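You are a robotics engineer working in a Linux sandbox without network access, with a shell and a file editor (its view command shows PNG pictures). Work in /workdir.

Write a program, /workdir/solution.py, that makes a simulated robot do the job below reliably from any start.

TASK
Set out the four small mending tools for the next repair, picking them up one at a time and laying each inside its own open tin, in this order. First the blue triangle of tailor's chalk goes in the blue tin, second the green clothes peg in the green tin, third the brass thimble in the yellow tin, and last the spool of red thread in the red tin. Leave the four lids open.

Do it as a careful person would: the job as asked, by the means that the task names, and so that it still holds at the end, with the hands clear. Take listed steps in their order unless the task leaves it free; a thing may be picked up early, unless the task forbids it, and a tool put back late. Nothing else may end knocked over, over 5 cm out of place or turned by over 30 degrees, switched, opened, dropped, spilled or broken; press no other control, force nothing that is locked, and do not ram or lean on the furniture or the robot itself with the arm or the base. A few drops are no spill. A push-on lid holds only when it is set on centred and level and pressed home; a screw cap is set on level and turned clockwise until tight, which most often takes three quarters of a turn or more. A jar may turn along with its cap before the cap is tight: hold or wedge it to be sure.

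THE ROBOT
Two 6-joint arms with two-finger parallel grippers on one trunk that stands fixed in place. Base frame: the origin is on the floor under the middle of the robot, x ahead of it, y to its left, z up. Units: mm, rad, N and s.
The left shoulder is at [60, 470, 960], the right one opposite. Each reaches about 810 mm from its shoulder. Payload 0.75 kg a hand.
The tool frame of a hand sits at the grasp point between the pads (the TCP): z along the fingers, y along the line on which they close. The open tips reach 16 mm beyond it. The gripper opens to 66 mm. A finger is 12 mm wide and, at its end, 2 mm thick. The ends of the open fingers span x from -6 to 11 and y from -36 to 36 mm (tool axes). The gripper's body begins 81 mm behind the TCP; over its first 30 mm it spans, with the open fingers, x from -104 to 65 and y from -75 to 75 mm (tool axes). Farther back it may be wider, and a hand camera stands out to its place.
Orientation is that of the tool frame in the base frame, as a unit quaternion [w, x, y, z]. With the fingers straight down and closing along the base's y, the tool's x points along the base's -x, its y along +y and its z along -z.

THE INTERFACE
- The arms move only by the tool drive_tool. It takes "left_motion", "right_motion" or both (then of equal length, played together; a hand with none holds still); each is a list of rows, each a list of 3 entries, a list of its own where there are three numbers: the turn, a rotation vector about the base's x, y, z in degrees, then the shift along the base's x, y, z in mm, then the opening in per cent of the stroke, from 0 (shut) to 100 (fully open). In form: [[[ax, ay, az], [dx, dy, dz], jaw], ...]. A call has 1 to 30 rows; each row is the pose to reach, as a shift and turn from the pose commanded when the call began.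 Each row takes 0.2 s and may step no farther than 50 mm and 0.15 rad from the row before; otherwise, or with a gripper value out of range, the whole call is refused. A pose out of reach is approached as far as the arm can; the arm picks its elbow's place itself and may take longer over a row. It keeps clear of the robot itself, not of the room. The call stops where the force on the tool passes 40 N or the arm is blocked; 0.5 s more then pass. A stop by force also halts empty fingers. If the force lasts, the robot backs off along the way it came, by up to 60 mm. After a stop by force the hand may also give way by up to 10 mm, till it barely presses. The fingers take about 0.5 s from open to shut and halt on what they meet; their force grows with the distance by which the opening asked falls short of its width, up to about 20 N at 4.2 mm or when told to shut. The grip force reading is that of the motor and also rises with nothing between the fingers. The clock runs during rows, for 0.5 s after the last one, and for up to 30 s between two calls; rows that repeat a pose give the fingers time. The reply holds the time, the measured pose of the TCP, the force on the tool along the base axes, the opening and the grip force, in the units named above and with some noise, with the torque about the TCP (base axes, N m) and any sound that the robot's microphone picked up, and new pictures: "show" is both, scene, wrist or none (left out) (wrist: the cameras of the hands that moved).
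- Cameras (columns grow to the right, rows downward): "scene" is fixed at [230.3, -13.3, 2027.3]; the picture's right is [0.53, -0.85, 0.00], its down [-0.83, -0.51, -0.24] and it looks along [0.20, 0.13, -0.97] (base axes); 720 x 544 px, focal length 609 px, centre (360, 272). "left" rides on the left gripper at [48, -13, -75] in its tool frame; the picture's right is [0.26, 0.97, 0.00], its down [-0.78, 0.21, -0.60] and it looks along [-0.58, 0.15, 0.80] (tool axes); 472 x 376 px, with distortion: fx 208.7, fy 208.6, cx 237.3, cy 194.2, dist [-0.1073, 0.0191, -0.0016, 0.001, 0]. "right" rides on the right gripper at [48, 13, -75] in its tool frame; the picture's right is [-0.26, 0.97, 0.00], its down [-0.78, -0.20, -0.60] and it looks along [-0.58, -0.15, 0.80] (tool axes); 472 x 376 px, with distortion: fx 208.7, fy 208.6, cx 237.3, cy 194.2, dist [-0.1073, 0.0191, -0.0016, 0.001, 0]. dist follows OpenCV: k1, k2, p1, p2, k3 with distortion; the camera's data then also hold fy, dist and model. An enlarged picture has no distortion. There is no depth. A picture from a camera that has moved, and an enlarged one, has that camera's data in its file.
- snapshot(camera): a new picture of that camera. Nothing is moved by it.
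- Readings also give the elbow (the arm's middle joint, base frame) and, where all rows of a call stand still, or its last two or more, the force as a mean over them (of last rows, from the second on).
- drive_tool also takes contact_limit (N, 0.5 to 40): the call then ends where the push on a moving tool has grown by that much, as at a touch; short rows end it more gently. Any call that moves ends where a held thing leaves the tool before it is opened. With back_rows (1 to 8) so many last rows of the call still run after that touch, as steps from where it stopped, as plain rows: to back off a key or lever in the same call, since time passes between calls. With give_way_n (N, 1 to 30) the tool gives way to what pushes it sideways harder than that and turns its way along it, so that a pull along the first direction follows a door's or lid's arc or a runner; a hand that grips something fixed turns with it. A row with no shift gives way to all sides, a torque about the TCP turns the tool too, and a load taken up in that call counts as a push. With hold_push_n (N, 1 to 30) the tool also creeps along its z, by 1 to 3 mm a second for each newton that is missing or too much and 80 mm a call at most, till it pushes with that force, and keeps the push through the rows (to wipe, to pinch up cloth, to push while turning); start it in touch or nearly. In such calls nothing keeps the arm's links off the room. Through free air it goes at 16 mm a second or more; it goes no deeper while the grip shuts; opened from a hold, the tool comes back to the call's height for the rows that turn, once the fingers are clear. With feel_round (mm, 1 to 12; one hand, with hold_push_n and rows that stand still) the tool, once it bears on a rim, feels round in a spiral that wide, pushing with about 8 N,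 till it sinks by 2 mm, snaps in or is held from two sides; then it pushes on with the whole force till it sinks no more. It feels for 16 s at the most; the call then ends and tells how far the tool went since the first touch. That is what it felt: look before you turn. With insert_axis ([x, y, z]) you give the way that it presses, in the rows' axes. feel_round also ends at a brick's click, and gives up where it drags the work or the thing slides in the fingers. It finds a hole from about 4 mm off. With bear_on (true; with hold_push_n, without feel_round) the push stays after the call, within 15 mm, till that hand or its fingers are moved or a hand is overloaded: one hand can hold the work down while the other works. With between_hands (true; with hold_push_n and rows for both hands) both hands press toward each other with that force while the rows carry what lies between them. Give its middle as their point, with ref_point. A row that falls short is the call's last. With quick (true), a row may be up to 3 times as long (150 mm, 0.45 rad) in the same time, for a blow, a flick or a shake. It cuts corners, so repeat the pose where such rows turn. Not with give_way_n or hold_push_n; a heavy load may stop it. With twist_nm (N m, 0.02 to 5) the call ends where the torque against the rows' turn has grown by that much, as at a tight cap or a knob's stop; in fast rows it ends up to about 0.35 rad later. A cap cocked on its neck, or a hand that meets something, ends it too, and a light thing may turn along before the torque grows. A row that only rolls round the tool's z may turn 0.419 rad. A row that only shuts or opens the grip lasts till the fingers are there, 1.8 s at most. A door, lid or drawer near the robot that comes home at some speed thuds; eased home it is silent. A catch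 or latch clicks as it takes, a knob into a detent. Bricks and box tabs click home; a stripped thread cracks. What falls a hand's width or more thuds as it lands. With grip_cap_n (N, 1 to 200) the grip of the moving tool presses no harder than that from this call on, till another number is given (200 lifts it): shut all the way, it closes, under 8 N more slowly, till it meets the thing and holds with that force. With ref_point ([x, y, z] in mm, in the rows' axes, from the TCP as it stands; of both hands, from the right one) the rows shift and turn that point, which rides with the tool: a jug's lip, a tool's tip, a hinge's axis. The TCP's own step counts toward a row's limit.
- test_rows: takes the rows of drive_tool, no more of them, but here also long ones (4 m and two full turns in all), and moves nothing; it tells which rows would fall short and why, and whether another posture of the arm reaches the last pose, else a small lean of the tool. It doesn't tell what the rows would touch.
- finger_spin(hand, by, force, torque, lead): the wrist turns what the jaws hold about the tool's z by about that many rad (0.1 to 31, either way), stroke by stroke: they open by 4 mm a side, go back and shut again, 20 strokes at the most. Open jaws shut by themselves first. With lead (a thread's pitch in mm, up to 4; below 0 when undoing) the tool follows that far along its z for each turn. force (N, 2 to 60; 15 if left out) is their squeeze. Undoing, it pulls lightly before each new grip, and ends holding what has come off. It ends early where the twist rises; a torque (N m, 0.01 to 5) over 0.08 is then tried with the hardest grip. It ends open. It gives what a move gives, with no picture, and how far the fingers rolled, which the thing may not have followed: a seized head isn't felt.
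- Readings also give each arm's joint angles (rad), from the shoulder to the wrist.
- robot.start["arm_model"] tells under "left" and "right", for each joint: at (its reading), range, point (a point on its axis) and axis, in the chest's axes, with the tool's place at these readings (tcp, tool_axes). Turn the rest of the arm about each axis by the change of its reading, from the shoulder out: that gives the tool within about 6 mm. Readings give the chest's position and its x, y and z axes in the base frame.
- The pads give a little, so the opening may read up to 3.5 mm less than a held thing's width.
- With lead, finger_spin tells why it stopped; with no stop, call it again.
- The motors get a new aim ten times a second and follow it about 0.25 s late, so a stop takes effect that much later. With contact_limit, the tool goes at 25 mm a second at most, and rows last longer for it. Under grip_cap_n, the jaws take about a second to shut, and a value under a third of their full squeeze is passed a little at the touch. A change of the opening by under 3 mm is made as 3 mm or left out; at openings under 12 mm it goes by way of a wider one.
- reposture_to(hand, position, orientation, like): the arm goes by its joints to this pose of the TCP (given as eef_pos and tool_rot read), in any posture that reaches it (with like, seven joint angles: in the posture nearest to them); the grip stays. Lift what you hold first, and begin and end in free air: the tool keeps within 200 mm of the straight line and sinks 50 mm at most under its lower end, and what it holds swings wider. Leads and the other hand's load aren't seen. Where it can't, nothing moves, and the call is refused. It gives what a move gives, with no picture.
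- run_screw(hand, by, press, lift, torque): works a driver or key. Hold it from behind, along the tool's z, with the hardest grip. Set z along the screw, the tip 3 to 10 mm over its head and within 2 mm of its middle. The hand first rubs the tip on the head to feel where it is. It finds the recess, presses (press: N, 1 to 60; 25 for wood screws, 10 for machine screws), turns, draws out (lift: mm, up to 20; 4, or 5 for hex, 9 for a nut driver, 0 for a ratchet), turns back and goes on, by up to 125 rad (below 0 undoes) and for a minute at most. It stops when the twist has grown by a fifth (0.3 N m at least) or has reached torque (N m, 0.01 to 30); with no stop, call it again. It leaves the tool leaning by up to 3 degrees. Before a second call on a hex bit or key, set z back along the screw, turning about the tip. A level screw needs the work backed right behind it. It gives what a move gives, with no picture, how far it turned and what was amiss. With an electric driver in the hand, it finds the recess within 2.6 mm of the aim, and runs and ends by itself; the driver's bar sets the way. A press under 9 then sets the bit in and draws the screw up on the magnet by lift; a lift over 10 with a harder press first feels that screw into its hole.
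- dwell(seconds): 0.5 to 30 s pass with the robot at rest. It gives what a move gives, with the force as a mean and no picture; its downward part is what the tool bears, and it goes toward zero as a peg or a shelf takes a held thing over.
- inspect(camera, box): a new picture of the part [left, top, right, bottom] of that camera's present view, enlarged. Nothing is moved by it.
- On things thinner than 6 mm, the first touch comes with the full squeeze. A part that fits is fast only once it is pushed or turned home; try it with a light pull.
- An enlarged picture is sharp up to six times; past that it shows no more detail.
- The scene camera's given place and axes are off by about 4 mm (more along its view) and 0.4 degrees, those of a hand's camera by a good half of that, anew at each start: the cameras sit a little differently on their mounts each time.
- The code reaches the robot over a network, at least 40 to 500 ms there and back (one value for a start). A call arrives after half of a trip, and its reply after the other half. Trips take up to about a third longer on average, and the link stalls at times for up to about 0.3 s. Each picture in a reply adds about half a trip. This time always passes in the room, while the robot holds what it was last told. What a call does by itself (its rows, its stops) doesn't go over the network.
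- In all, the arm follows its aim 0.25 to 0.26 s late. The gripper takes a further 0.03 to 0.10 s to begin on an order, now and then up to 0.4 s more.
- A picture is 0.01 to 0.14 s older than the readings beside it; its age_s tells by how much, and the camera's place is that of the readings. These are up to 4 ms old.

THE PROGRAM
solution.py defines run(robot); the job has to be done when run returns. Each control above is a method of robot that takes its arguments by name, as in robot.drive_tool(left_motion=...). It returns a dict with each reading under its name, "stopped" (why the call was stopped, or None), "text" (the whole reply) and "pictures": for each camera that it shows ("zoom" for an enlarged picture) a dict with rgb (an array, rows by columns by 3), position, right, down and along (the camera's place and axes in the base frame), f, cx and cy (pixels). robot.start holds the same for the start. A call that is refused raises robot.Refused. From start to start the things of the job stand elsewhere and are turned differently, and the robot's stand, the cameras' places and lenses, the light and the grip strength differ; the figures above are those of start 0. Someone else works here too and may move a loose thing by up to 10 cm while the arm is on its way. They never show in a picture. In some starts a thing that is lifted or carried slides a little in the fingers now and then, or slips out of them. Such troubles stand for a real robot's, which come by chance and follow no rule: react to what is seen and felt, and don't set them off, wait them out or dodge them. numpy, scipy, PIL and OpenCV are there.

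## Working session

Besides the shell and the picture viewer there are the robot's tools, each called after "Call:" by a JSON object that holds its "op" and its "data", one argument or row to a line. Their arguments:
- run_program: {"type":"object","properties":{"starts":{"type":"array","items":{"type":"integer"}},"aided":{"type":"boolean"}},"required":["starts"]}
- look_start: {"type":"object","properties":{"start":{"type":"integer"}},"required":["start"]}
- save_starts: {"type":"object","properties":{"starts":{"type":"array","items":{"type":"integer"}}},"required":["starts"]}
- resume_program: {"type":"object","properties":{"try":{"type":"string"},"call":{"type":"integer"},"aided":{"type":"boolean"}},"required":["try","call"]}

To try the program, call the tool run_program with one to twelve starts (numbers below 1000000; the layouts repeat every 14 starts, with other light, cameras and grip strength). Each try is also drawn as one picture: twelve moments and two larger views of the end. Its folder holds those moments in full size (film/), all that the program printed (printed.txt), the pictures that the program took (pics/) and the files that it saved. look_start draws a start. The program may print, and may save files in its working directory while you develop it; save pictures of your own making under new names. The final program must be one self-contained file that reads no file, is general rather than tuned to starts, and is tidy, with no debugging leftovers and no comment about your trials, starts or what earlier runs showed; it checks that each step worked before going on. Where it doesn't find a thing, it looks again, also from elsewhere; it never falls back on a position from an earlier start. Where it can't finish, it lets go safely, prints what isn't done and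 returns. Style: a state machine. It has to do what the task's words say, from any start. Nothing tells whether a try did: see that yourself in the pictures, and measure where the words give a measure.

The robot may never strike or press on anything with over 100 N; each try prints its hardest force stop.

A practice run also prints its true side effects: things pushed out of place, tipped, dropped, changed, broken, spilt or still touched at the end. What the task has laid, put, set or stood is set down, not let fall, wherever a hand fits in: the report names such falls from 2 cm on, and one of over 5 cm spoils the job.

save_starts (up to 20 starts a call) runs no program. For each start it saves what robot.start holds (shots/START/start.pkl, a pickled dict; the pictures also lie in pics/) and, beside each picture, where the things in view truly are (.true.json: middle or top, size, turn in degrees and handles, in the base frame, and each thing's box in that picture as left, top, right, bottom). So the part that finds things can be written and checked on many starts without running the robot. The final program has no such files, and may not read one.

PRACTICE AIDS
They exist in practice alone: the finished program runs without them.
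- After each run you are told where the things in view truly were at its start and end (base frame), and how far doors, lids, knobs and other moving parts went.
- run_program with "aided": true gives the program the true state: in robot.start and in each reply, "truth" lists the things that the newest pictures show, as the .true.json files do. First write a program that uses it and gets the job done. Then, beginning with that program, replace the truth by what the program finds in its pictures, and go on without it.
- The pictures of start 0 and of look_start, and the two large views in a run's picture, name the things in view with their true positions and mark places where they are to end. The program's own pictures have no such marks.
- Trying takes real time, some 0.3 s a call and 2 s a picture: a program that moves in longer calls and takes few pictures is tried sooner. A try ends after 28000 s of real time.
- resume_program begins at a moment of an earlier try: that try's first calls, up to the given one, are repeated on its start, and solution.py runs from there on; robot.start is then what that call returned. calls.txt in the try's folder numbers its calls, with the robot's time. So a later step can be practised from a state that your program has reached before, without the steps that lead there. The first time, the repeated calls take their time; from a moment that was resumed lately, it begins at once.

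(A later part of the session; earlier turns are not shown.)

```bash
cd /workdir; cat src/p3_tools.py src/p4_plan.py
```

```text
GAINS = (1.3, 0.9, 2.2, 3.4)    # colours are weighed so in turn, since glare washes them out
GOOD_MATCH = 0.55


def evidence_of(view, tool, place, gain):
    """For each pixel, from -1 to 1, how much it looks like the tool near a place rather than the counter."""
    rgb = cv2.GaussianBlur(view.rgb, (0, 0), 0.7)
    red, green, blue = cv2.split(rgb)
    bright = rgb.max(axis=2)
    counter = np.percentile(bright[view.clear > 0], 40) if view.clear.any() else 50
    chroma, saturation = {"blue": (blue - np.maximum(red, green), 0.2),
                          "green": (green - np.maximum(red, blue), 0.13),
                          "brass": (np.minimum(red, 1.3 * green) - blue, 0.3),
                          "spool": (red - np.maximum(green, blue), 0.25)}[tool.look]
    # The tins tint the counter round them, so the colour also has to stand out from its surroundings.
    size = 2 * int(min(23 * view.scale(place), 80)) + 1
    standing_out = cv2.morphologyEx(np.maximum(chroma, 0), cv2.MORPH_TOPHAT, np.ones((size, size), np.uint8))
    likeness = np.minimum(chroma / (bright + 25), 0.85 * standing_out / (counter + 25)) * gain / saturation
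    if tool.look == "spool":
        white_or_pink = red - 2 * (bright - red) - 2 * np.maximum(green - blue, 0)
        likeness = np.maximum(likeness, white_or_pink / min(60 + 1.1 * counter, 190))
    return np.clip(3 * (likeness - 1), -1, 1)


class Silhouettes:
    """Scores the outlines of convex bodies against the evidence round a place in a picture."""

    def __init__(self, view, evidence, place, radius=75):
        self.view = view
        scale = view.scale(place)
        self.step = max(1, int(scale / 1.5))
        self.scale = scale / self.step
        middle, size = view.project(place), np.array(evidence.shape[::-1])
        self.corner = np.clip(middle - radius * scale, 0, size - 2).astype(int)
        end = np.clip(middle + radius * scale, self.corner + 2, size).astype(int)
        window = np.s_[self.corner[1]:end[1]:self.step, self.corner[0]:end[0]:self.step]
        self.known = np.ascontiguousarray(view.clear[window])
        gap = 2 * int(round(5 * self.scale)) + 1
        evidence = np.where(self.known, evidence[window], -1).astype(np.float32)
        evidence = cv2.morphologyEx(evidence, cv2.MORPH_CLOSE,
                                    cv2.getStructuringElement(cv2.MORPH_ELLIPSE, (gap, gap)))
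        self.evidence = evidence * self.known
        self.sums = np.pad(np.pad(self.evidence, 1).cumsum(axis=1), ((0, 0), (0, 1)), mode="edge")

    def outline(self, points):
        pixels = (self.view.project(points) - self.corner) / self.step
        return cv2.convexHull(pixels.astype(np.float32))[:, 0]

    def score(self, points):
        """The evidence inside the outline in square mm, summed along the outline."""
        outline = self.outline(points)
        outline = np.vstack([outline, outline[:1]])
        length = np.r_[0, np.linalg.norm(np.diff(outline, axis=0), axis=1).cumsum()]
        stations = np.linspace(0, length[-1], 161)
        x, y = (np.interp(stations, length, outline[:, k]) for k in (0, 1))
        sums = map_coordinates(self.sums, [(y[1:] + y[:-1]) / 2 + 1, (x[1:] + x[:-1]) / 2 + 0.5],
                               order=1, mode="nearest")
        return sums @ np.diff(y) / self.scale ** 2

    def match(self, points):
        """How well outline and evidence overlap, from 0 to 1; 0 if the body is mostly hidden."""
        outline = self.outline(points)
        inside = np.zeros_like(self.known)
        cv2.fillConvexPoly(inside, np.round(outline * 16).astype(np.int32), 1, shift=4)
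        found = (self.evidence > 0) & (grown(inside, 11 * self.scale) > 0)
        inside = (inside & self.known) > 0
        if inside.sum() < 0.3 * max(cv2.contourArea(outline), 1):
            return 0.0
        return (found & inside).sum() / (found | inside).sum()

    def best(self, body_at, start, steps, stiffness):
        """The numbers near start for which body_at gives the best outline, and its score."""
        start = np.asarray(start, float)
        fit = minimize(lambda numbers: np.dot(stiffness, (numbers - start) ** 2) - self.score(body_at(numbers)),
                       start, method="Nelder-Mead",
                       options=dict(initial_simplex=np.vstack([start, start + np.diag(steps)]),
                                    xatol=0.1, fatol=0.5))
        return fit.x, -fit.fun


def fit_shape(silhouettes, shape, place, yaws, yaw_stiffness):
    """The pose near a place in which a resting shape fits best, starting from these yaws."""
    def resting(numbers):
        return pose_of((numbers[0], numbers[1], place[2]), (0, 0, numbers[2] * 2 * DEG if shape.period else 0))

    def body_at(numbers):
        return carry(resting(numbers), shape.points)

    starts = sorted(((*place[:2], yaw / 2 / DEG) for yaw in yaws),
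                    key=lambda numbers: -silhouettes.score(body_at(numbers)))
    fits = [silhouettes.best(body_at, start, (4, 4, 4), (0, 0, yaw_stiffness)) for start in starts[:4]]
    return resting(max(fits, key=lambda fit: fit[1])[0])


def fit_tool(view, tool, pixel, level, like=None):
    """The resting tool that best explains the blob at this pixel; if given, one like an earlier sighting."""
    middle, sightings = view.on_level(pixel, level + 10), []
    for gain in GAINS:
        silhouettes = Silhouettes(view, evidence_of(view, tool, middle, gain), middle)
        for shape in [like.shape] if like else tool.shapes:
            place = view.on_level(pixel, level + shape.height / 2) - (0, 0, shape.height / 2)
            yaws = [like.yaw] if like else np.arange(0, shape.period + 1e-6, 15 * DEG)
            pose = fit_shape(silhouettes, shape, place, yaws, 1 if like else 0)
            sightings.append(Sighting(tool, shape, pose, silhouettes.match(carry(pose, shape.points))))
        if max(seen.match for seen in sightings) > 0.86:
            break
    return max(sightings, key=lambda seen: seen.match + 0.03 * (seen.shape is tool.shapes[0]))


def spot_tool(view, tool, near, within, like=None):
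    """What looks like the tool within a distance of a place on the counter, the likeliest first."""
    gap = 2 * int(round(2.5 * view.scale(near))) + 1
    tried, sightings = [], []
    for gain in GAINS:
        mask = (evidence_of(view, tool, near, gain) > 0) & (view.clear > 0)
        mask = cv2.morphologyEx(mask.astype(np.uint8), cv2.MORPH_CLOSE, np.ones((gap, gap), np.uint8))
        candidates = []
        for pixels in blobs(mask, 8):
            place = view.on_level(pixels.mean(axis=0), near[2] + 10) - (0, 0, 10)
            distance = np.linalg.norm(place - near)
            if distance < within and all(np.linalg.norm(place - other) > 8 for other in tried):
                outline = view.outline(tool.shapes[0].points + place)
                if outline is not None and 0.2 < len(pixels) / max(cv2.contourArea(outline), 1) < 3:
                    candidates.append((distance, place, pixels.mean(axis=0)))
        for _, place, pixel in sorted(candidates, key=lambda candidate: candidate[0])[:4]:
            tried.append(place)
            sightings.append(fit_tool(view, tool, pixel, near[2], like))
        if any(seen.match > 0.75 and np.linalg.norm(seen.position - near) < 150 for seen in sightings):
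            break
    return sorted(sightings, key=lambda seen: np.linalg.norm(seen.position - near) / 1500 - seen.match)


class Hold:
    """How a tool sits in the hand, followed by the edges that it showed when it was gripped."""

    PADS = GRIP_POINT - (0, 0, 4)
    SLIDES = np.mgrid[-16:17, -3:13:1.5, -30:31:5].reshape(3, -1).T     # along x and z, and degrees about y

    def __init__(self, view, hand, shape, pose):
        self.shape = shape
        self.pose = self.gripped = pose
        pixels, normals = view.edges(view.cover([carry(hand, self.points)], 3), 1.0, 0.025)
        every = 1 + len(pixels) // 200
        self.edges = carry(inverse(hand), view.on_level(pixels[::every], (hand @ pose)[2, 3] + shape.height))
        self.normals = normals[::every]

    @property
    def points(self):
        return carry(self.pose, self.shape.points)

    def follow(self, view, hand):
        """Notes how the tool has slid or swung between the pads; tells whether that is news."""
        if len(self.edges) < 20:
            return False
        x, z, pitch = self.SLIDES.T
        slides = (pose_of(self.PADS + np.c_[x, 0 * x, z], np.outer(pitch * DEG, (0, 1, 0))) @ pose_of(-self.PADS))
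        slides = np.concatenate([[self.pose @ inverse(self.gripped)], slides])
        pixels = view.project(carry(hand @ slides, self.edges))
        across = sum(sample(slope, pixels) * normal for slope, normal in zip(view.slopes(1.2), self.normals.T))
        scores = np.tanh(np.abs(across) / 0.04).mean(axis=1)
        scores[1:] -= 0.06 + 0.006 * np.sqrt(x ** 2 + z ** 2 + (pitch / 2) ** 2)
        self.pose = slides[scores.argmax()] @ self.gripped
        return scores.argmax() > 0


def lies_in(view, tin, tins):
    """Whether a tin's floor, which is plain by itself, shows the edges of something on it."""
    floor, mouth = (view.cover([carry(tin.pose, WALL_POINTS - inset * WALL_NORMALS + (0, 0, height))])
                    for inset, height in ((TIN_WALL + 10, TIN_FLOOR), (TIN_WALL + 4, TIN_HEIGHT)))
    scale = view.scale(tin.pose[:3, 3])
    lids = view.cover([carry(other.pose, TIN_LID) for other in tins], 12 * scale)
    pixels, _ = view.edges(floor & mouth & (1 - lids), max(1.4 * scale, 1), 0.05 / scale)
    edges = np.zeros_like(floor)
    edges[pixels[:, 1], pixels[:, 0]] = 1
    return sum(len(chain) for chain in blobs(edges, 10 * scale)) / scale > 50


def tin_bodies(tins):
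    return [carry(tin.pose, body) for tin in tins for body in (TIN_BODY, TIN_LID)]
# ---------------------------------------------------------------- planning
# A stance is six numbers: the place of the grip point, the yaw of the hand, and
# its lean as a rotation vector about x and y.

FINGERS_DOWN = pose_of(turn=(0, np.pi, 0)) @ pose_of(-GRIP_POINT)
RELEASE_GAP = 9.0       # by which the jaws open to let go
APPROACH_GAP = 22.0     # by which they are wider than what they come down round
CARRY_GAP = 16.0        # between a carried tool and the tins' rims


def hand_pose(stance):
    """The pose of the tool frame at a stance, or at many."""
    stance = np.asarray(stance, float)
    zero = np.zeros(stance.shape[:-1])
    return (pose_of(stance[..., :3], np.stack([stance[..., 4], stance[..., 5], zero], axis=-1))
            @ pose_of(turn=np.stack([zero, zero, stance[..., 3]], axis=-1)) @ FINGERS_DOWN)


def stance_of(pose):
    pose = pose @ inverse(FINGERS_DOWN)
    up = pose[:3, 2]
    lean = unit(np.cross((0, 0, 1), up)) * np.arccos(np.clip(up[2], -1, 1))
    upright = pose_of(turn=-lean) @ pose
    return np.r_[pose[:3, 3], np.arctan2(upright[1, 0], upright[0, 0]), lean[:2]]


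def raised(stance, height):
    return stance + np.array([0, 0, height, 0, 0, 0])


def body_spheres(camera_y):
    """The gripper behind its fingers as spheres (x, y, z, radius): rail, camera, bracket, wrist."""
    rail = [(x, y, -76, 4) for x in (-16, 16) for y in np.linspace(-71, 71, 11)]
    rail += [(x, y, -93, 4) for x in (-16, 16) for y in (-71, 71)] + [(x, 0, -93, 5) for x in (-30, 30)]
    bracket = [(x, y, z, 6) for y in (-18, 0, 18) for x, z in ((-102, -101), (-110, -115), (-84, -110), (-75, -131))]
    wrist = [(0, 0, z, 36) for z in (-125, -160, -200)]
    return np.array(rail + bracket + wrist + [(54, camera_y * 1.15, -81, 13), (34, camera_y / 2, -86, 6)], float)


class Limb:
    """What an arm can reach, and by how much its hand is off from where it is read."""

    def __init__(self, start, side):
        model = start["arm_model"][side]
        points = np.array(model["point"], float) + start["chest position"]
        self.shoulder, elbow, wrist = points[1], points[3], points[5]
        self.upper = np.linalg.norm(elbow - self.shoulder)
        self.fore = np.linalg.norm(wrist - elbow)
        self.hand = np.linalg.norm(np.subtract(model["tcp"], model["point"][5]))
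        self.twist_limit = np.abs(model["range"][6]).min()
        self.outward = np.sign(self.shoulder[1])
        self.spheres = body_spheres(-13 * self.outward)
        self.error = np.zeros(6)

    def corrected(self, pose, sign=1):
        """The true pose for one that is read; with sign -1 the other way round."""
        grip = carry(pose, [GRIP_POINT])[..., 0, :]
        return pose_of(grip + sign * self.error[:3], sign * self.error[3:]) @ pose_of(-grip) @ pose

    def posture(self, pose):
        """For a pose as it is read: the wrist's distance and bearing, its bend and its twist."""
        finger, jaw = pose[..., :3, 2], pose[..., :3, 1]
        wrist = pose[..., :3, 3] - self.hand * finger - self.shoulder
        distance = np.linalg.norm(wrist, axis=-1)
        bearing = np.arctan2(wrist[..., 1], wrist[..., 0])
        cosine = (distance ** 2 + self.fore ** 2 - self.upper ** 2) / (2 * distance * self.fore)
        rise = np.arcsin(wrist[..., 2] / distance) - np.arccos(np.clip(cosine, -1, 1))
        forearm = np.stack([np.cos(rise) * np.cos(bearing), np.cos(rise) * np.sin(bearing), np.sin(rise)], -1)
        hinge = np.cross(forearm, finger)
        twist = np.arctan2(-(np.cross(hinge, jaw) * finger).sum(-1), (hinge * jaw).sum(-1))
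        return distance, bearing, np.arccos(np.clip((forearm * finger).sum(-1), -1, 1)), twist

    def unwound(self, stance):
        """The stance with the yaw that the wrist has to take to it, so that ways keep off its stop."""
        _, bearing, _, twist = self.posture(self.corrected(hand_pose(stance), -1))
        stance = np.array(stance, float)
        stance[3] = bearing + twist + wrap(stance[3] - bearing - twist)
        return stance

    def strain(self, pose):
        """A cost that grows as a true pose nears the arm's limits."""
        distance, _, bend, twist = self.posture(self.corrected(pose, -1))
        bend_limit = np.where(np.abs(twist) > 2, 1.75, 2.05)
        return (over(distance, self.upper + self.fore - 26, 4) + over(np.abs(twist), self.twist_limit - 0.3, 0.05)
                + over(bend, bend_limit, 0.04))


def over(value, limit, scale):
    return (np.maximum(value - limit, 0) / scale) ** 2


class Room:
    """What the hand has to keep clear of. Its fingers may enter the tin named as open."""

    def __init__(self, level, tins, things=(), opened=None):
        self.level, self.opened = level, opened
        self.boxes = [(tin.pose @ LID, (0, -LID_HALF_WIDTH, -10), (25, LID_HALF_WIDTH, LID_LENGTH + CLASP_LENGTH / 2))
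                      for tin in tins]
        self.boxes += [(tin.pose, (*-TIN_HALF, -100), (*TIN_HALF, TIN_HEIGHT)) for tin in tins if tin is not opened]
        self.boxes += [(thing.pose, thing.shape.points.min(axis=0) - (0, 0, 100), thing.shape.points.max(axis=0))
                       for thing in things]

    def distances(self, points, entering):
        """Of points in the base frame from the nearest obstacle; the first so many may enter."""
        flat = points.reshape(-1, 3).astype(np.float32)
        low, high = flat.min(axis=0) - 40, flat.max(axis=0) + 40
        nearest = np.full(len(flat), 80, np.float32)
        for pose, first, last in self.boxes:
            middle, half = np.add(first, last) / 2, np.subtract(last, first) / 2
            centre, extent = carry(pose, [middle])[0], np.abs(pose[:3, :3]) @ half
            if (centre + extent > low).all() and (centre - extent < high).all():
                x, y, z = (np.abs(pose[:3, :3].T.astype(np.float32) @ (flat - centre.astype(np.float32)).T)
                           - half.astype(np.float32)[:, None])
                nearest = np.minimum(nearest, outside(outside(x, y), z))
        nearest = nearest.reshape(points.shape[:-1])
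        height = points[..., 2] - self.level
        nearest[..., entering:] = np.minimum(nearest[..., entering:], height[..., entering:] - 10)
        if self.opened is not None:
            wall = beyond_wall((points - self.opened.pose[:3, 3]) @ self.opened.pose[:3, :3])
            wall[..., :entering] = -wall[..., :entering] - TIN_WALL
            nearest = np.minimum(nearest, outside(wall, height - TIN_HEIGHT))
        return nearest

    def gaps(self, limb, pose, opening, load=None):
        """The least gaps of the two fingers, of the rest of the gripper and of its load (tool frame)."""
        fingers = finger_hull(round(opening))
        parts = [carry(pose, fingers[0]), carry(pose, fingers[1])]
        if load is not None:
            parts.append(carry(pose, load))
        parts.append(carry(pose, limb.spheres[:, :3]))
        starts = np.cumsum([0] + [part.shape[-2] for part in parts[:-1]])
        distances = self.distances(np.concatenate(parts, axis=-2), starts[-1])
        distances[..., starts[-1]:] -= limb.spheres[:, 3]
        return np.minimum.reduceat(distances, starts, axis=-1)

    def cost(self, limb, pose, opening, load=None):
        gaps = self.gaps(limb, pose, opening, load)
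        return 50 * np.exp(np.minimum(-gaps / 4, 12)).sum(axis=-1) + limb.strain(pose)


@lru_cache(maxsize=None)
def finger_hull(opening):
    """Points on the outer edges of both fingers, with the inner corners of their thick part."""
    levels = np.r_[16.5, 8, 0, np.arange(-8, -60, -6), -66]
    points = finger_points(opening, levels).reshape(2, 4, len(levels), 3)
    return np.concatenate([points[:, 1], points[:, 3], points[:, 0, 5:11:2], points[:, 2, 5:11:2]], axis=1)


def optimise(cost, start, spread, rounds=30, count=90):
    """The numbers near start with the least cost, by sampling, and that cost."""
    random = np.random.default_rng(0)
    start, spread = np.asarray(start, float), np.asarray(spread, float)
    best = mean = np.zeros(len(start))
    covariance = np.eye(len(start))
    for _ in range(rounds):
        guesses = np.vstack([best, random.multivariate_normal(mean, covariance, count)])
        costs = cost(start + guesses * spread)
        elite = guesses[np.argsort(costs)[:count // 6]]
        covariance = 0.6 * covariance + 0.4 * (elite - mean).T @ (elite - mean) / len(elite)
        best, mean = elite[0], elite.mean(axis=0)
    return start + best * spread, costs.min()


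def grasp_stance(seen, grasp, opening):
    """The stance, or stances, for a grasp: heading of the jaws, pitch, roll and offset along the tool."""
    heading, pitch, roll, offset = np.moveaxis(np.asarray(grasp, float), -1, 0)
    across = np.stack([np.cos(heading), np.sin(heading)], axis=-1)
    reach = across @ seen.shape.points[:, :2].T
    middle = across * (reach.max(axis=-1) + reach.min(axis=-1))[..., None] / 2
    height = np.maximum(seen.shape.grip_height, 5 * np.abs(np.sin(pitch)) + (opening / 2 + 3) * np.abs(np.sin(roll)))
    place = np.stack([middle[..., 0] + offset, middle[..., 1], height], axis=-1)
    jaw = heading + seen.yaw
    angles = np.stack([jaw - np.pi / 2, pitch * np.cos(jaw) - roll * np.sin(jaw),
                       pitch * np.sin(jaw) + roll * np.cos(jaw)], axis=-1)
    return np.concatenate([place @ seen.pose[:3, :3].T + seen.position, angles], axis=-1)


def lowest(pose, opening, load):
    """The height of what is lowest, be it the load or a fingertip."""
    tips = carry(pose, finger_points(opening, FINGER_CUTS[:1, 0]).reshape(-1, 3))[..., 2].min(axis=-1)
    return tips if load is None else np.minimum(tips, carry(pose, load)[..., 2].min(axis=-1))


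def set_down_stance(tin, shape, held, numbers):
    """The stance for x, y, drop, yaw and lean, where a load with no drop just meets the tin's floor."""
    stance = np.array(numbers, float)
    drop = np.maximum(stance[..., 2], 0)
    stance[..., 2] = 0
    stance[..., 2] = (tin.pose[2, 3] + TIN_FLOOR + drop
                      - lowest(hand_pose(stance), shape.width, carry(held, shape.points)))
    return stance


def set_down_cost(limb, room, shape, held, numbers):
    """How poor a way to set down this is; held is the tool's pose in the tool frame."""
    tin, load = room.opened, carry(held, shape.points)
    stance = set_down_stance(tin, shape, held, numbers)
    pose, opening = hand_pose(stance), shape.span + RELEASE_GAP
    resting = pose @ held
    middle = carry(resting, [shape.points.mean(axis=0)])[..., 0, :] - tin.pose[:3, 3]
    fall = middle[..., 2] - shape.points[:, 2].mean() - TIN_FLOOR
    tilt = np.arccos(np.clip(resting[..., 2, 2], -1, 1))
    return (room.cost(limb, pose, opening, load) + 0.3 * limb.strain(hand_pose(raised(stance, 25)))
            + fall + over(fall, 12, 2) + over(tilt, 0, 10 * DEG) + over(tilt, shape.steady_tilt, 3 * DEG)
            + over(-numbers[..., 2], 0, 5) + over(np.linalg.norm(middle[..., :2], axis=-1), 0, 10))


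def set_down_start(limb, tin):
    """A first guess for setting down, with the long bracket away from the lid, and its spread."""
    away = -tin.pose[:3, 0]
    yaw = np.arctan2(away[1], away[0]) + limb.outward * 8 * DEG
    return (np.r_[tin.pose[:2, 3], 0, yaw, np.cross((0, 0, 1), away)[:2] * 15 * DEG],
            np.array([8, 8, 5, 10 * DEG, 8 * DEG, 8 * DEG]))


@dataclass
class Plan:
    grasp: np.ndarray
    opening: float
    set_down: np.ndarray
    cost: float

    def stance(self, seen):
        return grasp_stance(seen, self.grasp, self.opening)


def plan_grasp(limb, seen, round_tool, round_tin):
    """The grasp that is best both where the tool lies and for setting it down in its tin."""
    shape = seen.shape
    headings = shape.headings or tuple(np.arange(4) * np.pi / 2)
    start, spread = set_down_start(limb, round_tin.opened)
    freedom = [0 if shape.headings else 25 * DEG, 10 * DEG, 3 * DEG, np.ptp(shape.grip_range) / 2]

    def taking(grasps, opening):
        stance = grasp_stance(seen, grasps, opening)
        pitch, roll, offset = np.abs(grasps[:, 1]), np.abs(grasps[:, 2]), grasps[:, 3]
        upper_tip = (opening + shape.width) / 2 * np.sin(roll)
        return stance, (round_tool.cost(limb, hand_pose(stance), opening)
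                        + limb.strain(hand_pose(raised(stance, shape.height + 15 - shape.grip_height)))
                        + over(pitch, 15 * DEG, 8 * DEG) + over(pitch, 33 * DEG, DEG)
                        + 12 * roll / DEG / shape.height + over(upper_tip, 0.35 * shape.height, 0.5)
                        + over(np.abs(offset - np.mean(shape.grip_range)), np.ptp(shape.grip_range) / 2, 0.5))

    def both(numbers, opening):
        stance, cost = taking(numbers[:, :4], opening)
        held = inverse(hand_pose(stance)) @ seen.pose
        return cost + set_down_cost(limb, round_tin, shape, held, numbers[:, 4:])

    choices = []
    for heading in headings:
        for gap, toll in ((APPROACH_GAP, 0), (APPROACH_GAP / 2, 6)):
            opening = min(shape.span + gap, STROKE)
            grasp, cost = optimise(lambda grasps: taking(grasps, opening)[1] + over(-grasps[:, 1], -15 * DEG, 6 * DEG),
                                   [heading, 15 * DEG, 0, np.mean(shape.grip_range)], freedom, 10, 42)
            choices.append((cost + toll, toll, opening, grasp))
    plans = []
    for _, toll, opening, grasp in sorted(choices, key=lambda choice: choice[0])[:3]:
        numbers, cost = optimise(lambda numbers: both(numbers, opening), np.r_[grasp, start],
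                                 np.r_[freedom, spread], 45)
        plans.append(Plan(numbers[:4], opening, numbers[4:], cost + toll))
    return min(plans, key=lambda plan: plan.cost)


def eased(limb, room, stance, opening, load=None, leeway=(20, 20, 10, 10 * DEG, 8 * DEG, 8 * DEG)):
    """A stance near this one that keeps clear of the room and of the arm's limits."""
    def cost(guesses):
        departure = (guesses - stance) / np.maximum(leeway, 1e-6)
        return room.cost(limb, hand_pose(guesses), opening, load) + (departure ** 2).sum(axis=-1) / 2

    return optimise(cost, stance, leeway, 14, 48)[0]


def climb(limb, room, stance, opening, load, straight=0.0):
    """Stances that lead up from this one till all is above the rims; the first stretch is straight."""
    stances = [stance, raised(stance, straight)] if straight else [stance]
    top = room.level + TIN_HEIGHT + CARRY_GAP
    while (missing := top - lowest(hand_pose(stances[-1]), opening, load)) > 1:
        above = raised(stances[-1], max(missing / np.ceil(missing / 16), 4))
        stances.append(eased(limb, room, above, opening, load, (3, 3, 0, 4 * DEG, 2.5 * DEG, 2.5 * DEG)))
    return stances


def route(limb, room, start, goal, opening, load=None):
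    """Stances that lead from one to another above the rims: straight, or by way of a third."""
    start, goal = limb.unwound(start), limb.unwound(goal)
    share = np.linspace(0, 1, 8)[1:, None]
    scales = np.array([25, 25, 15, 25 * DEG, 10 * DEG, 10 * DEG])
    middle = (start + goal) / 2

    def cost(vias):
        vias = vias[:, None]
        way = np.concatenate([start + share * (vias - start), goal + share[:-1] * (vias - goal)], axis=1)
        return (room.cost(limb, hand_pose(way), opening, load).max(axis=1)
                + (((vias[:, 0] - middle) / scales) ** 2).sum(axis=-1))

    ends = room.cost(limb, hand_pose([start, goal]), opening, load).max()
    if cost(middle[None])[0] < ends + 2:
        return [goal]
    return [optimise(cost, middle, scales, 14, 42)[0], goal]
```

```bash
cd /workdir; cat src/p5_arm.py; cat dbg.py; cat drop.py
```

```text
# -------------------------------------------------------------------- arms

FAST, SLOW = 32.0, 12.0     # mm a row
ROW_TURN = 0.13
ROWS_PER_CALL = 20
JOINT_PLAY = 45.0           # of a vertical command, what the joints' friction may swallow
LEAST_DRAG = 7.0            # N; the upward force that friction feigns in a free descent
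FELT = 4.5                  # N; the force beyond that which counts as a touch
HAND_DOUBT = np.array([8, 8, 8, 3 * DEG, 3 * DEG, 3 * DEG])
MOUNT_SHIFTS = np.mgrid[-6:7, -6:7, -6:7].reshape(3, -1).T.astype(float)


class Setback(Exception):
    """A step did not work out."""


class Arm:
    """Moves a hand by its readings, and learns from its camera where it truly is."""

    def __init__(self, robot, side):
        self.robot, self.side = robot, side
        self.limb = Limb(robot.start, side)
        self.note(robot.start)
        self.jaw = self.opening
        self.rest = np.r_[self.limb.shoulder + (220, 90 * self.limb.outward, 190), 0, 0, 0]
        self.drags = [LEAST_DRAG]
        self.doubt = np.diag(HAND_DOUBT ** 2)
        self.last_look = self.read
        view = View(robot.start["pictures"][side])
        self.camera = inverse(self.read) @ view.pose
        self.mount_votes = -0.002 * (MOUNT_SHIFTS ** 2).sum(axis=1)
        self.check_mount(view)

    def note(self, reply):
        w, x, y, z = reply[f"{self.side}_tool_rot"]
        self.read = pose_of(reply[f"{self.side}_eef_pos"], Rotation.from_quat((x, y, z, w)).as_rotvec())
        self.opening = reply[f"{self.side}_opening"]
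        self.upward_force = reply[f"{self.side}_force"][2]

    @property
    def pose(self):
        return self.limb.corrected(self.read)

    @property
    def stance(self):
        return self.limb.unwound(stance_of(self.pose))

    @property
    def resting(self):
        return np.linalg.norm((self.rest - self.stance)[:3]) < 40

    def play(self, poses, origin):
        """One call through these poses, as changes from an origin; tells whether all were in reach."""
        rows = [[np.degrees(turn_between(origin, pose)).tolist(), (pose - origin)[:3, 3].tolist(),
                 float(np.clip(100 * self.jaw / STROKE, 0, 100))] for pose in poses]
        try:
            reply = self.robot.drive_tool(**{f"{self.side}_motion": rows})
        except self.robot.Refused as refusal:
            raise Setback(f"a move was refused: {refusal}") from refusal
        self.note(reply)
        if reply["stopped"]:
            raise Setback(reply["stopped"])
        return "out of reach" not in reply["text"]

    def set_jaws(self, opening):
        self.jaw = opening
        self.play([self.read] * 3, self.read)

    def drive(self, stances, pace=SLOW):
        """Commands the way from where the hand is through these stances."""
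        way, steps = [self.stance] + [self.limb.unwound(stance) for stance in stances], []
        for first, last in zip(way, way[1:]):
            turn = abs(last[3] - first[3]) + np.linalg.norm((last - first)[4:])
            count = int(max(np.linalg.norm((last - first)[:3]) / pace, turn / ROW_TURN)) + 1
            steps.extend(np.linspace(first, last, count + 1)[1:])
        poses = np.concatenate([[self.read], self.limb.corrected(hand_pose(steps), -1)])
        for first in range(0, len(steps), ROWS_PER_CALL):
            if not self.play(poses[first + 1:first + 1 + ROWS_PER_CALL], poses[first]):
                if np.linalg.norm((way[-1] - self.stance)[:3]) > 25:
                    raise Setback("the way leads out of the arm's reach")
                return

    def go(self, stances, pace=SLOW, tolerance=4.0):
        """Drives, then adds what is missing till the hand is at the last stance."""
        goal = self.limb.unwound(stances[-1])
        self.drive(stances, pace)
        for _ in range(5):
            miss = goal - self.stance
            if max(np.linalg.norm(miss[:3]), np.abs(miss[3:]).max() / DEG * 1.5) < tolerance:
                return
            self.drive([goal])
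        if np.linalg.norm((goal - self.stance)[:3]) > tolerance + 10:
            raise Setback("the hand falls short of its place")

    def travel(self, room, goals, load=None, tolerance=20.0):
        """Goes above the rims from goal to goal."""
        way = [self.stance]
        for goal in goals:
            way += route(self.limb, room, way[-1], goal, max(self.jaw, self.opening), load)
        self.go(way[1:], FAST, tolerance)

    def centre(self, goal, tolerance):
        """Brings the grip point over a place, at the height and turn that the hand has."""
        for attempt in range(8):
            stance = self.stance
            miss = goal[:2] - stance[:2]
            if np.linalg.norm(miss) < tolerance:
                return
            stance[:2] += miss * (1.3 if attempt else 1)
            self.drive([stance])

    def sink(self, stances, step):
        """Goes down through stances in steps; tells whether it came to the last one unhindered."""
        way = np.array([self.stance] + [self.limb.unwound(stance) for stance in stances])
        way = way[np.r_[True, way[1:, 2] < way[0, 2]]][::-1]
        allowance, progress = np.ptp(way[:, 2]) + JOINT_PLAY, 1.0
        while (height := self.stance[2]) > way[0, 2] + 1:
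            goal = np.array([np.interp(height - step, way[:, 2], column) for column in way.T])
            goal[2] = min(goal[2], height - 2)
            if progress < 0.3:      # it may be touching, and must not drag what it touches
                goal = raised(self.stance, goal[2] - height)
            self.drive([goal])
            allowance -= height - goal[2]
            progress = (height - self.stance[2]) / (height - goal[2])
            if progress > 0.75:
                self.drags.append(self.upward_force)
            elif allowance < 0 or self.upward_force > max(np.percentile(self.drags[-15:], 80), LEAST_DRAG) + FELT:
                self.drive([raised(self.stance, 6)])
                return False
        return True

    def descend(self, stances, step):
        if not self.sink(stances, step):
            raise Setback("the hand met something on its way down")

    def touch_down(self, stance):
        """Goes down till the hand rests on something near the height of a stance."""
        self.sink([raised(stance, 6)], 8)
        if self.stance[2] > stance[2] + 12 or self.sink([stance, raised(stance, -25)], 2.5):
            raise Setback("nothing was felt at the expected height")

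    def rise(self, stances):
        """Goes up through stances, with the joints' play taken up on the way to the first."""
        self.go(stances[:1])
        if len(stances) > 1:
            self.go(stances[1:], tolerance=6)

    def check_mount(self, view):
        """Finds how the camera sits on the hand from the outline of the fingers."""
        brightness = np.log(cv2.GaussianBlur(view.rgb.mean(axis=2), (0, 0), 0.8) + 12)
        hand = view.pose @ inverse(self.camera)
        points, tangents = finger_edges(self.opening)
        across = 1.5 * view.normals(carry(hand, points), tangents @ hand[:3, :3].T)
        pixels = view.project(carry(hand, points - MOUNT_SHIFTS[:, None]))
        steps = np.abs(sample(brightness, pixels + across) - sample(brightness, pixels - across))
        self.mount_votes = self.mount_votes + np.tanh(steps / 0.3).mean(axis=1)

    def aim(self, view):
        """Gives a view of this hand's camera the pose that is now thought true."""
        weights = np.exp((self.mount_votes - self.mount_votes.max()) / 0.03)
        view.pose = self.pose @ pose_of(weights @ MOUNT_SHIFTS / weights.sum()) @ self.camera

    def look(self, empty=True):
        view = View(self.robot.snapshot(camera=self.side)["pictures"][self.side])
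        self.read = view.pose @ inverse(self.camera)
        if empty:
            self.check_mount(view)
        self.aim(view)
        view.hide([carry(self.pose, body) for body in finger_bodies(self.opening)], 2)
        travel = np.linalg.norm((self.read - self.last_look)[:3, 3])
        turn = np.linalg.norm(turn_between(self.last_look, self.read))
        drift = np.minimum(0.06 + travel / 400 + turn / 4, 0.8)
        self.doubt = self.doubt + np.diag((drift * HAND_DOUBT) ** 2)
        self.last_look = self.read
        return view

    def weigh(self, slopes, miss, noise):
        """Corrects the hand's error by a miss that grows with it at these slopes."""
        spread = slopes @ self.doubt @ slopes.T + noise ** 2 * np.eye(len(miss))
        gain = self.doubt @ slopes.T @ np.linalg.inv(spread)
        self.limb.error = self.limb.error + gain @ miss
        self.doubt = self.doubt - gain @ slopes @ self.doubt

    def error_slopes(self, point):
        """How a point that rides with the hand moves with the hand's error."""
        return np.hstack([np.eye(3), np.cross(np.eye(3), point - self.stance[:3]).T])

    def learn_from_tins(self, view, tins):
        """Corrects the hand by the tins in view; gives the colours of those that fit."""
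        if not tins:
            return []
        for _ in range(2):
            fit = align_tins(view, tins, self.stance[:3], self.doubt, 20)
            fitting = [tin for tin in tins if fit.count[tin.colour] >= 20 and fit.found[tin.colour] > 0.45]
            if not fitting:
                return []
            if all(tin in fitting or fit.count[tin.colour] < 20 for tin in tins):
                break
            tins = fitting
        self.limb.error = self.limb.error - fit.shift
        self.doubt = fit.covariance
        self.aim(view)
        return [tin.colour for tin in fitting]

    def learn_from_tool(self, view, seen, known):
        """Corrects the hand by a tool whose place is known; tells whether the two places agree."""
        middle = seen.position + (0, 0, seen.shape.height / 2)
        ray = middle - view.eye
        slopes = np.c_[np.eye(2), -ray[:2] / ray[2]] @ self.error_slopes(middle)
        miss = (known.position - seen.position)[:2]
        if miss @ np.linalg.solve(slopes @ self.doubt @ slopes.T + 9 * np.eye(2), miss) > 12:
            return False
        self.weigh(slopes, miss, 2.5)
        self.aim(view)
        return True

    def learn_from_touch(self, level):
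        tips = carry(self.pose, finger_points(self.opening, FINGER_CUTS[:1, 0]).reshape(-1, 3))
        tip = tips[tips[:, 2].argmin()]
        self.doubt[2, 2] += 9
        self.weigh(self.error_slopes(tip)[2:], np.array([level - tip[2]]), 0.3)
# ---- development only: records calls and what the program thought
import pickle, time, traceback
_plain_run = run
TRACE = []
def _t(*a): TRACE.append(' '.join(str(x) for x in a))
def _f(q): return '[%.1f %.1f %.1f y%.1f l%.1f,%.1f]' % (*q[:3], *np.degrees(q[3:]))
def _e(e): return '[%.1f %.1f %.1f | %.1f %.1f %.1f]' % (*e[:3], *np.degrees(e[3:]))
def _pack(reply):
    r = {k: v for k, v in reply.items() if k not in ('pictures',)}
    r['pictures'] = {k: dict(p, rgb=cv2.imencode('.jpg', np.ascontiguousarray(p['rgb']), [cv2.IMWRITE_JPEG_QUALITY, 97, cv2.IMWRITE_JPEG_SAMPLING_FACTOR, cv2.IMWRITE_JPEG_SAMPLING_FACTOR_444])[1]) for k, p in (reply.get('pictures') or {}).items()}
    return r
class _Rec:
    def __init__(s, robot): s.r = robot; s.start = robot.start; s.Refused = robot.Refused; s.log = [('start', {}, _pack(robot.start))]
    def __getattr__(s, name):
        def call(**kw):
            reply = getattr(s.r, name)(**kw); s.log.append((name, kw, _pack(reply))); n = len(s.log) - 1
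            if name == 'drive_tool':
                for h in ('left', 'right'):
                    if h + '_motion' in kw:
                        m = kw[h + '_motion']
                        _t(' ', n, h[0], 't%.0f' % reply['t'], len(m), np.round(m[-1][0], 1).tolist(), np.round(m[-1][1], 1).tolist(), '->', reply[h + '_eef_pos'], 'F', reply[h + '_force'], 'o', reply[h + '_opening'], reply['stopped'] or '', 'OUT-OF-REACH' if 'out of reach' in reply['text'] else '', [v for k, v in reply.items() if 'sound' in k or 'heard' in k] or '')
            else: _t(' ', n, name, kw)
            return reply
        return call
NOTES = []
def _wrap(owner, name, say):
    f = owner[name] if isinstance(owner, dict) else getattr(owner, name)
    def g(*a, **k):
        try: r = f(*a, **k)
        except Setback as s: _t('!!', name, s); raise
        say(r, *a, **k); return r
    if isinstance(owner, dict): owner[name] = g
    else: setattr(owner, name, g)
def _n(): return len(_REC.log) - 1
def _s(s): return 'None' if s is None else '%s#%d (%.1f %.1f %.1f) y%.0f m%.2f' % (s.tool.look, s.tool.shapes.index(s.shape), *s.position, s.yaw / DEG, s.match)
def _draw(kind, view, bodies): NOTES.append((_n(), kind, view.pose.copy(), [np.asarray(b) for b in bodies]))
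def _tins(r, arm, view, tins):
    w = np.exp((arm.mount_votes - arm.mount_votes.max()) / 0.03)
    _t('tins', r, 'err', _e(arm.limb.error), 'sd', _e(np.sqrt(np.diag(arm.doubt))), 'mount', (w @ MOUNT_SHIFTS / w.sum()).round(1), 'at', _f(arm.stance))
    _draw('tins', view, tin_bodies(tins)); _draw('fingers', view, [carry(arm.pose, b) for b in finger_bodies(arm.opening)])
_wrap(Arm, 'learn_from_tins', _tins)
_wrap(globals(), 'align_tins', lambda r, view, tins, *a, **k: len(tins) > 1 and _t('  align', {c[0]: (r.count[c], round(float(r.found[c]), 2)) for c in r.count if r.count[c]}))
_wrap(Arm, 'learn_from_tool', lambda r, arm, view, seen, known: _t('tool', r, _s(seen), 'miss', (seen.position - known.position).round(1), 'err', _e(arm.limb.error)))
_wrap(Arm, 'learn_from_touch', lambda r, arm, level: _t('touch err', _e(arm.limb.error)))
_wrap(Arm, 'touch_down', lambda r, arm, stance: _t('touched; off by', _f(arm.stance - arm.limb.unwound(stance))))
_wrap(globals(), 'fit_tool', lambda r, view, *a, **k: _draw('tool', view, [carry(r.pose, r.shape.points)]))
_wrap(Hold, 'follow', lambda r, h, view, hand: (_draw('tool', view, [carry(hand, h.points)]), _draw('edges', view, [carry(hand @ h.pose @ inverse(h.gripped), h.edges)]), r and (_t('SLID', (h.pose - h.gripped)[:3, 3].round(1), np.degrees(turn_between(h.gripped, h.pose)).round()), print('slid', (h.pose - h.gripped)[:3, 3].round(1), np.degrees(turn_between(h.gripped, h.pose)).round()))))
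_wrap(Bench, 'locate', lambda r, b, *a: _t('locate', _s(r)))
_wrap(Bench, 'survey', lambda r, b: _t('level', b.level, {c[0]: (*t.pose[:2, 3].round(1).tolist(), round(float(np.degrees(np.arctan2(t.pose[1, 0], t.pose[0, 0]))), 1)) for c, t in b.tins.items()}))
_wrap(globals(), 'plan_grasp', lambda r, limb, *a: _t('plan', limb.outward, 'c%.0f' % r.cost, np.degrees(r.grasp[:3]).round(), r.grasp[3].round(), r.opening, _f(r.set_down)))
_wrap(Job, 'sight_tool', lambda r, j: _t('sight', _s(r), 'in hand', (inverse(j.arm.pose) @ r.pose - inverse(hand_pose(j.chosen.stance(r))) @ r.pose)[:3, 3].round(1)))
_wrap(globals(), 'lies_in', lambda r, view, tin, tins: (_t('lies_in', tin.colour, r), NOTES.append((_n(), 'in:' + tin.colour, view.pose.copy(), [tin.pose.copy()]))))
for _st in State:
    if _st is not State.END: _wrap(Job, _st.name.lower(), lambda r, j, _st=_st: _t('==', _st.name, '->', r.name))
def run(robot):
    global _REC
    _REC = _Rec(robot); t0 = time.process_time()
    try: _plain_run(_REC)
    except Exception: print(traceback.format_exc()[-900:]); _t(traceback.format_exc())
    finally:
        print('calls', len(_REC.log), 'cpu %.0f' % (time.process_time() - t0))
        pickle.dump((_REC.log, NOTES), open('log.pkl', 'wb')); open('trace.txt', 'w').write('\n'.join(TRACE) + '\n')
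# ---- development only: lets each tool fall once on its way
_DROPPED = set(); _JOB = []
_init = Job.__init__
def _init2(self, robot):
    _init(self, robot); _JOB.append(self); self.rnd = np.random.default_rng(int(abs(robot.start['left_eef_pos'][0] * 10 + robot.start['right_eef_pos'][1] * 1000)))
    self.when = {t: self.rnd.choice(WHEN) for t in TOOLS}
Job.__init__ = _init2
WHEN = ['lift', 'carry', 'carry', 'align']
_play = Arm.play
def _play2(self, poses, origin):
    import inspect
    j = _JOB[0] if _JOB else None
    if j and j.hold is not None and j.tool not in _DROPPED and len(poses) > 1 and j.when[j.tool] in [f.function for f in inspect.stack(0)] and (j.when[j.tool] != 'lift' or len(poses) > 4):
        _DROPPED.add(j.tool); k = int(j.rnd.integers(max(1, len(poses) // 3), len(poses)))
        rows = [[np.degrees(turn_between(origin, p)).tolist(), (p - origin)[:3, 3].tolist(), 0.0 if i < k - 1 else 100 * (self.opening + 8) / 66] for i, p in enumerate(poses[:k + 1])]
        self.note(self.robot.drive_tool(**{f'{self.side}_motion': rows})); _t('DROP', j.tool.look, j.when[j.tool], _f(self.stance)); print('DROP', j.tool.look, j.when[j.tool], _f(self.stance))
        self.set_jaws(0); raise Setback('dropped')
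    return _play(self, poses, origin)
Arm.play = _play2
```

```bash
cd /workdir; cat tr.sh; cat ov.py | head -40; ./tr.sh 013_start38 | head -70 | cut -c1-200
```

```text
#!/bin/bash
# tr.sh RUN : the trace without the calls
sed 's/np.float64(\([^)]*\))/\1/g' runs/$1*/trace.txt | grep -v '^  ' | grep -v '^tins\|^tool\|^touch err\|^level' | grep -v '^== [A-Z_]* -> \(PLAN\|APPROACH\|GRIP\|LIFT\|CARRY\|SET_DOWN\|RELEASE\|CHECK\)$' | cut -c1-150
# python3 ov.py RUN n1 n2 ... : overlays -> v/ov.png
import sys,pickle,glob
from draw import *
def loadrun(r):
    d=glob.glob(f'/workdir/runs/{r}*')[0]
    log,notes=pickle.load(open(d+'/log.pkl','rb'))
    return log,notes
def pic(log,n):
    p=dict(list(log[n][2]['pictures'].values())[0]);p['rgb']=cv2.imdecode(p['rgb'],1);return p
COL=dict(tins=(0,255,255),fingers=(255,128,0),tool=(255,0,255),prior=(0,0,255))
if __name__=='__main__':
    log,notes=loadrun(sys.argv[1]);ims=[];plain='-p' in sys.argv
    ns=[int(a) for a in sys.argv[2:] if a[0]!='-']
    for n in ns:
        v=View(pic(log,n));im=show(v,.7)
        for m,kind,pose,bodies in notes:
            if m==n and not plain and kind in COL:
                v.pose=pose
                for b in bodies: poly(im,v.outline(b),COL[kind])
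        im=cv2.resize(im,(550,438),interpolation=cv2.INTER_AREA);text(im,str(n));ims.append(im)
    sheet(ims,min(3,len(ims)),'v/ov.png')
locate blue#0 (364.4 257.5 922.4) y70 m0.93
plan 1.0 c15 [270.  10.   0.] 0.0 61.0 [491.7 217.3 -0.0 y183.0 l6.5,-9.4]
plan -1.0 c1507 [270.  44.   4.] 0.0 61.0 [472.8 243.2 19.6 y201.3 l55.9,-29.4]
sight blue#0 (362.8 259.7 922.4) y69 m0.91 in hand [-36.9  -3.6 115.6]
sight blue#0 (363.6 257.9 922.4) y70 m0.93 in hand [-12.    6.5  80.9]
!! sight_tool the tool does not lie as it did
!! grip the tool does not lie as it did
== RECOVER -> SURVEY
locate None
== SURVEY -> SEARCH
plan 1.0 c15 [150.  10.   0.] 0.0 61.0 [491.5 217.2 -0.2 y183.0 l6.5,-9.3]
plan -1.0 c3532 [ 90. -55.  10.] 0.0 50.0 [483.0 179.2 40.2 y56.3 l51.6,-33.8]
sight blue#0 (429.0 330.9 922.4) y68 m0.89 in hand [-41.4  -4.5 116.2]
sight blue#0 (429.5 330.7 922.4) y69 m0.89 in hand [-14.7  -0.3  85.5]
sight blue#0 (429.4 330.6 922.4) y69 m0.97 in hand [-2.2 -0.8 16.2]
touched; off by [-0.2 0.1 -1.1 y0.0 l0.1,-0.1]
sight blue#0 (429.7 330.5 922.4) y68 m0.97 in hand [ 1.1 -1.8 -0.2]
!! carry stopped in row 20 (left hand): the held thing left the tool; the commanded pose is now the measured one
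== RECOVER -> SURVEY
locate blue#0 (395.6 255.3 922.4) y89 m0.96
plan 1.0 c18 [210.  19.   0.] 0.0 61.0 [493.2 206.3 -0.1 y178.8 l-0.2,-11.3]
plan -1.0 c1607 [270.  44. -10.] 0.0 50.0 [467.9 181.6 39.5 y226.9 l46.2,-36.8]
sight blue#0 (393.9 256.7 922.4) y88 m0.89 in hand [-47.3   2.4 124.8]
sight blue#0 (394.4 258.5 922.4) y87 m0.87 in hand [-23.1   0.1  82. ]
sight blue#0 (394.0 257.3 922.4) y88 m0.92 in hand [-3.  -0.  14.9]
touched; off by [-0.1 -0.0 -0.1 y0.1 l0.1,-0.2]
sight blue#0 (394.4 256.8 922.4) y87 m0.95 in hand [ 2.6 -0.7  0.4]
touched; off by [-0.1 -0.2 -0.2 y1.1 l0.4,0.1]
sight blue#0 (394.5 256.7 922.4) y86 m0.95 in hand [ 2.7 -0.9  0.3]
touched; off by [-0.1 -0.4 -0.1 y0.9 l0.2,0.5]
sight blue#0 (394.8 256.3 922.4) y87 m0.95 in hand [ 2.9 -1.1  0.2]
== CARRY -> ALIGN
touched; off by [0.3 -0.3 -4.8 y-0.1 l-0.2,-0.4]
lies_in blue True
== CHECK -> SURVEY
locate green#0 (367.9 36.7 922.4) y95 m0.87
plan 1.0 c28 [-90.   5.  -0.] 12.0 39.0 [499.8 48.8 -0.2 y179.7 l-8.3,-14.7]
plan -1.0 c74 [-90.  21.   4.] 12.0 39.0 [499.5 68.0 7.7 y191.0 l26.5,-24.9]
sight green#0 (365.9 36.3 922.4) y94 m0.91 in hand [-28.6  -8.3 122.4]
sight green#0 (365.8 36.4 922.4) y93 m0.89 in hand [ 0.5  1.9 87.6]
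sight green#0 (366.8 36.2 922.4) y93 m0.90 in hand [-0.9  1.2 19.7]
touched; off by [1.2 1.3 0.7 y-0.0 l0.3,-0.1]
sight green#0 (367.6 36.5 922.4) y94 m0.91 in hand [ 0.4 -0.3 -0.3]
== CARRY -> ALIGN
touched; off by [-0.1 2.1 -5.8 y0.1 l0.8,-0.1]
lies_in green True
== CHECK -> SURVEY
locate brass#0 (379.5 -102.7 922.4) y0 m0.91
plan 1.0 c160 [263.  32. -15.] 0.0 41.0 [500.4 -136.3 19.6 y165.1 l-34.6,-33.6]
plan -1.0 c11 [-84.  16.  -0.] 0.0 41.0 [500.1 -116.7 -0.1 y175.4 l-8.3,-13.5]
sight brass#0 (378.2 -102.1 922.4) y0 m0.93 in hand [-40.8   9.2 107. ]
sight brass#0 (377.1 -103.5 922.4) y0 m0.88 in hand [-21.6   0.9  80.2]
sight brass#0 (378.4 -102.4 922.4) y0 m0.89 in hand [-4.2 -1.3 29.3]
touched; off by [-0.1 0.3 0.7 y0.4 l0.0,-0.3]
sight brass#0 (379.3 -102.5 922.4) y0 m0.88 in hand [3.  0.2 0.4]
touched; off by [0.0 -0.5 0.1 y0.3 l-0.0,0.0]
sight brass#0 (379.2 -102.2 922.4) y0 m0.92 in hand [ 2.3 -1.2  0.1]
touched; off by [1.6 1.1 -0.2 y0.3 l0.0,0.0]
sight brass#0 (379.6 -102.3 922.4) y0 m0.92 in hand [ 0.8  0.4 -0.2]
== CARRY -> ALIGN
touched; off by [1.6 0.7 1.8 y-0.1 l0.2,-0.5]
lies_in yellow True
== CHECK -> SURVEY
locate spool#0 (380.1 -232.4 922.4) y0 m0.91
plan 1.0 c882 [170.  41.  29.] 0.0 50.0 [464.7 -216.2 37.6 y-231.8 l-47.9,-42.4]
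plan -1.0 c3 [259.  12.  -0.] 0.0 50.0 [494.5 -273.5 -0.0 y-179.9 l0.0,-11.8]
sight spool#0 (379.4 -233.4 922.4) y0 m0.96 in hand [-40.2  -2.  102. ]
sight spool#0 (377.2 -233.5 922.4) y0 m0.97 in hand [-11.5   1.7  68.7]
sight spool#0 (377.7 -232.6 922.4) y0 m0.98 in hand [-3.6 -1.7 30.5]
sight spool#0 (378.3 -232.4 922.4) y0 m0.97 in hand [ 3.1 -0.8 -1. ]
```

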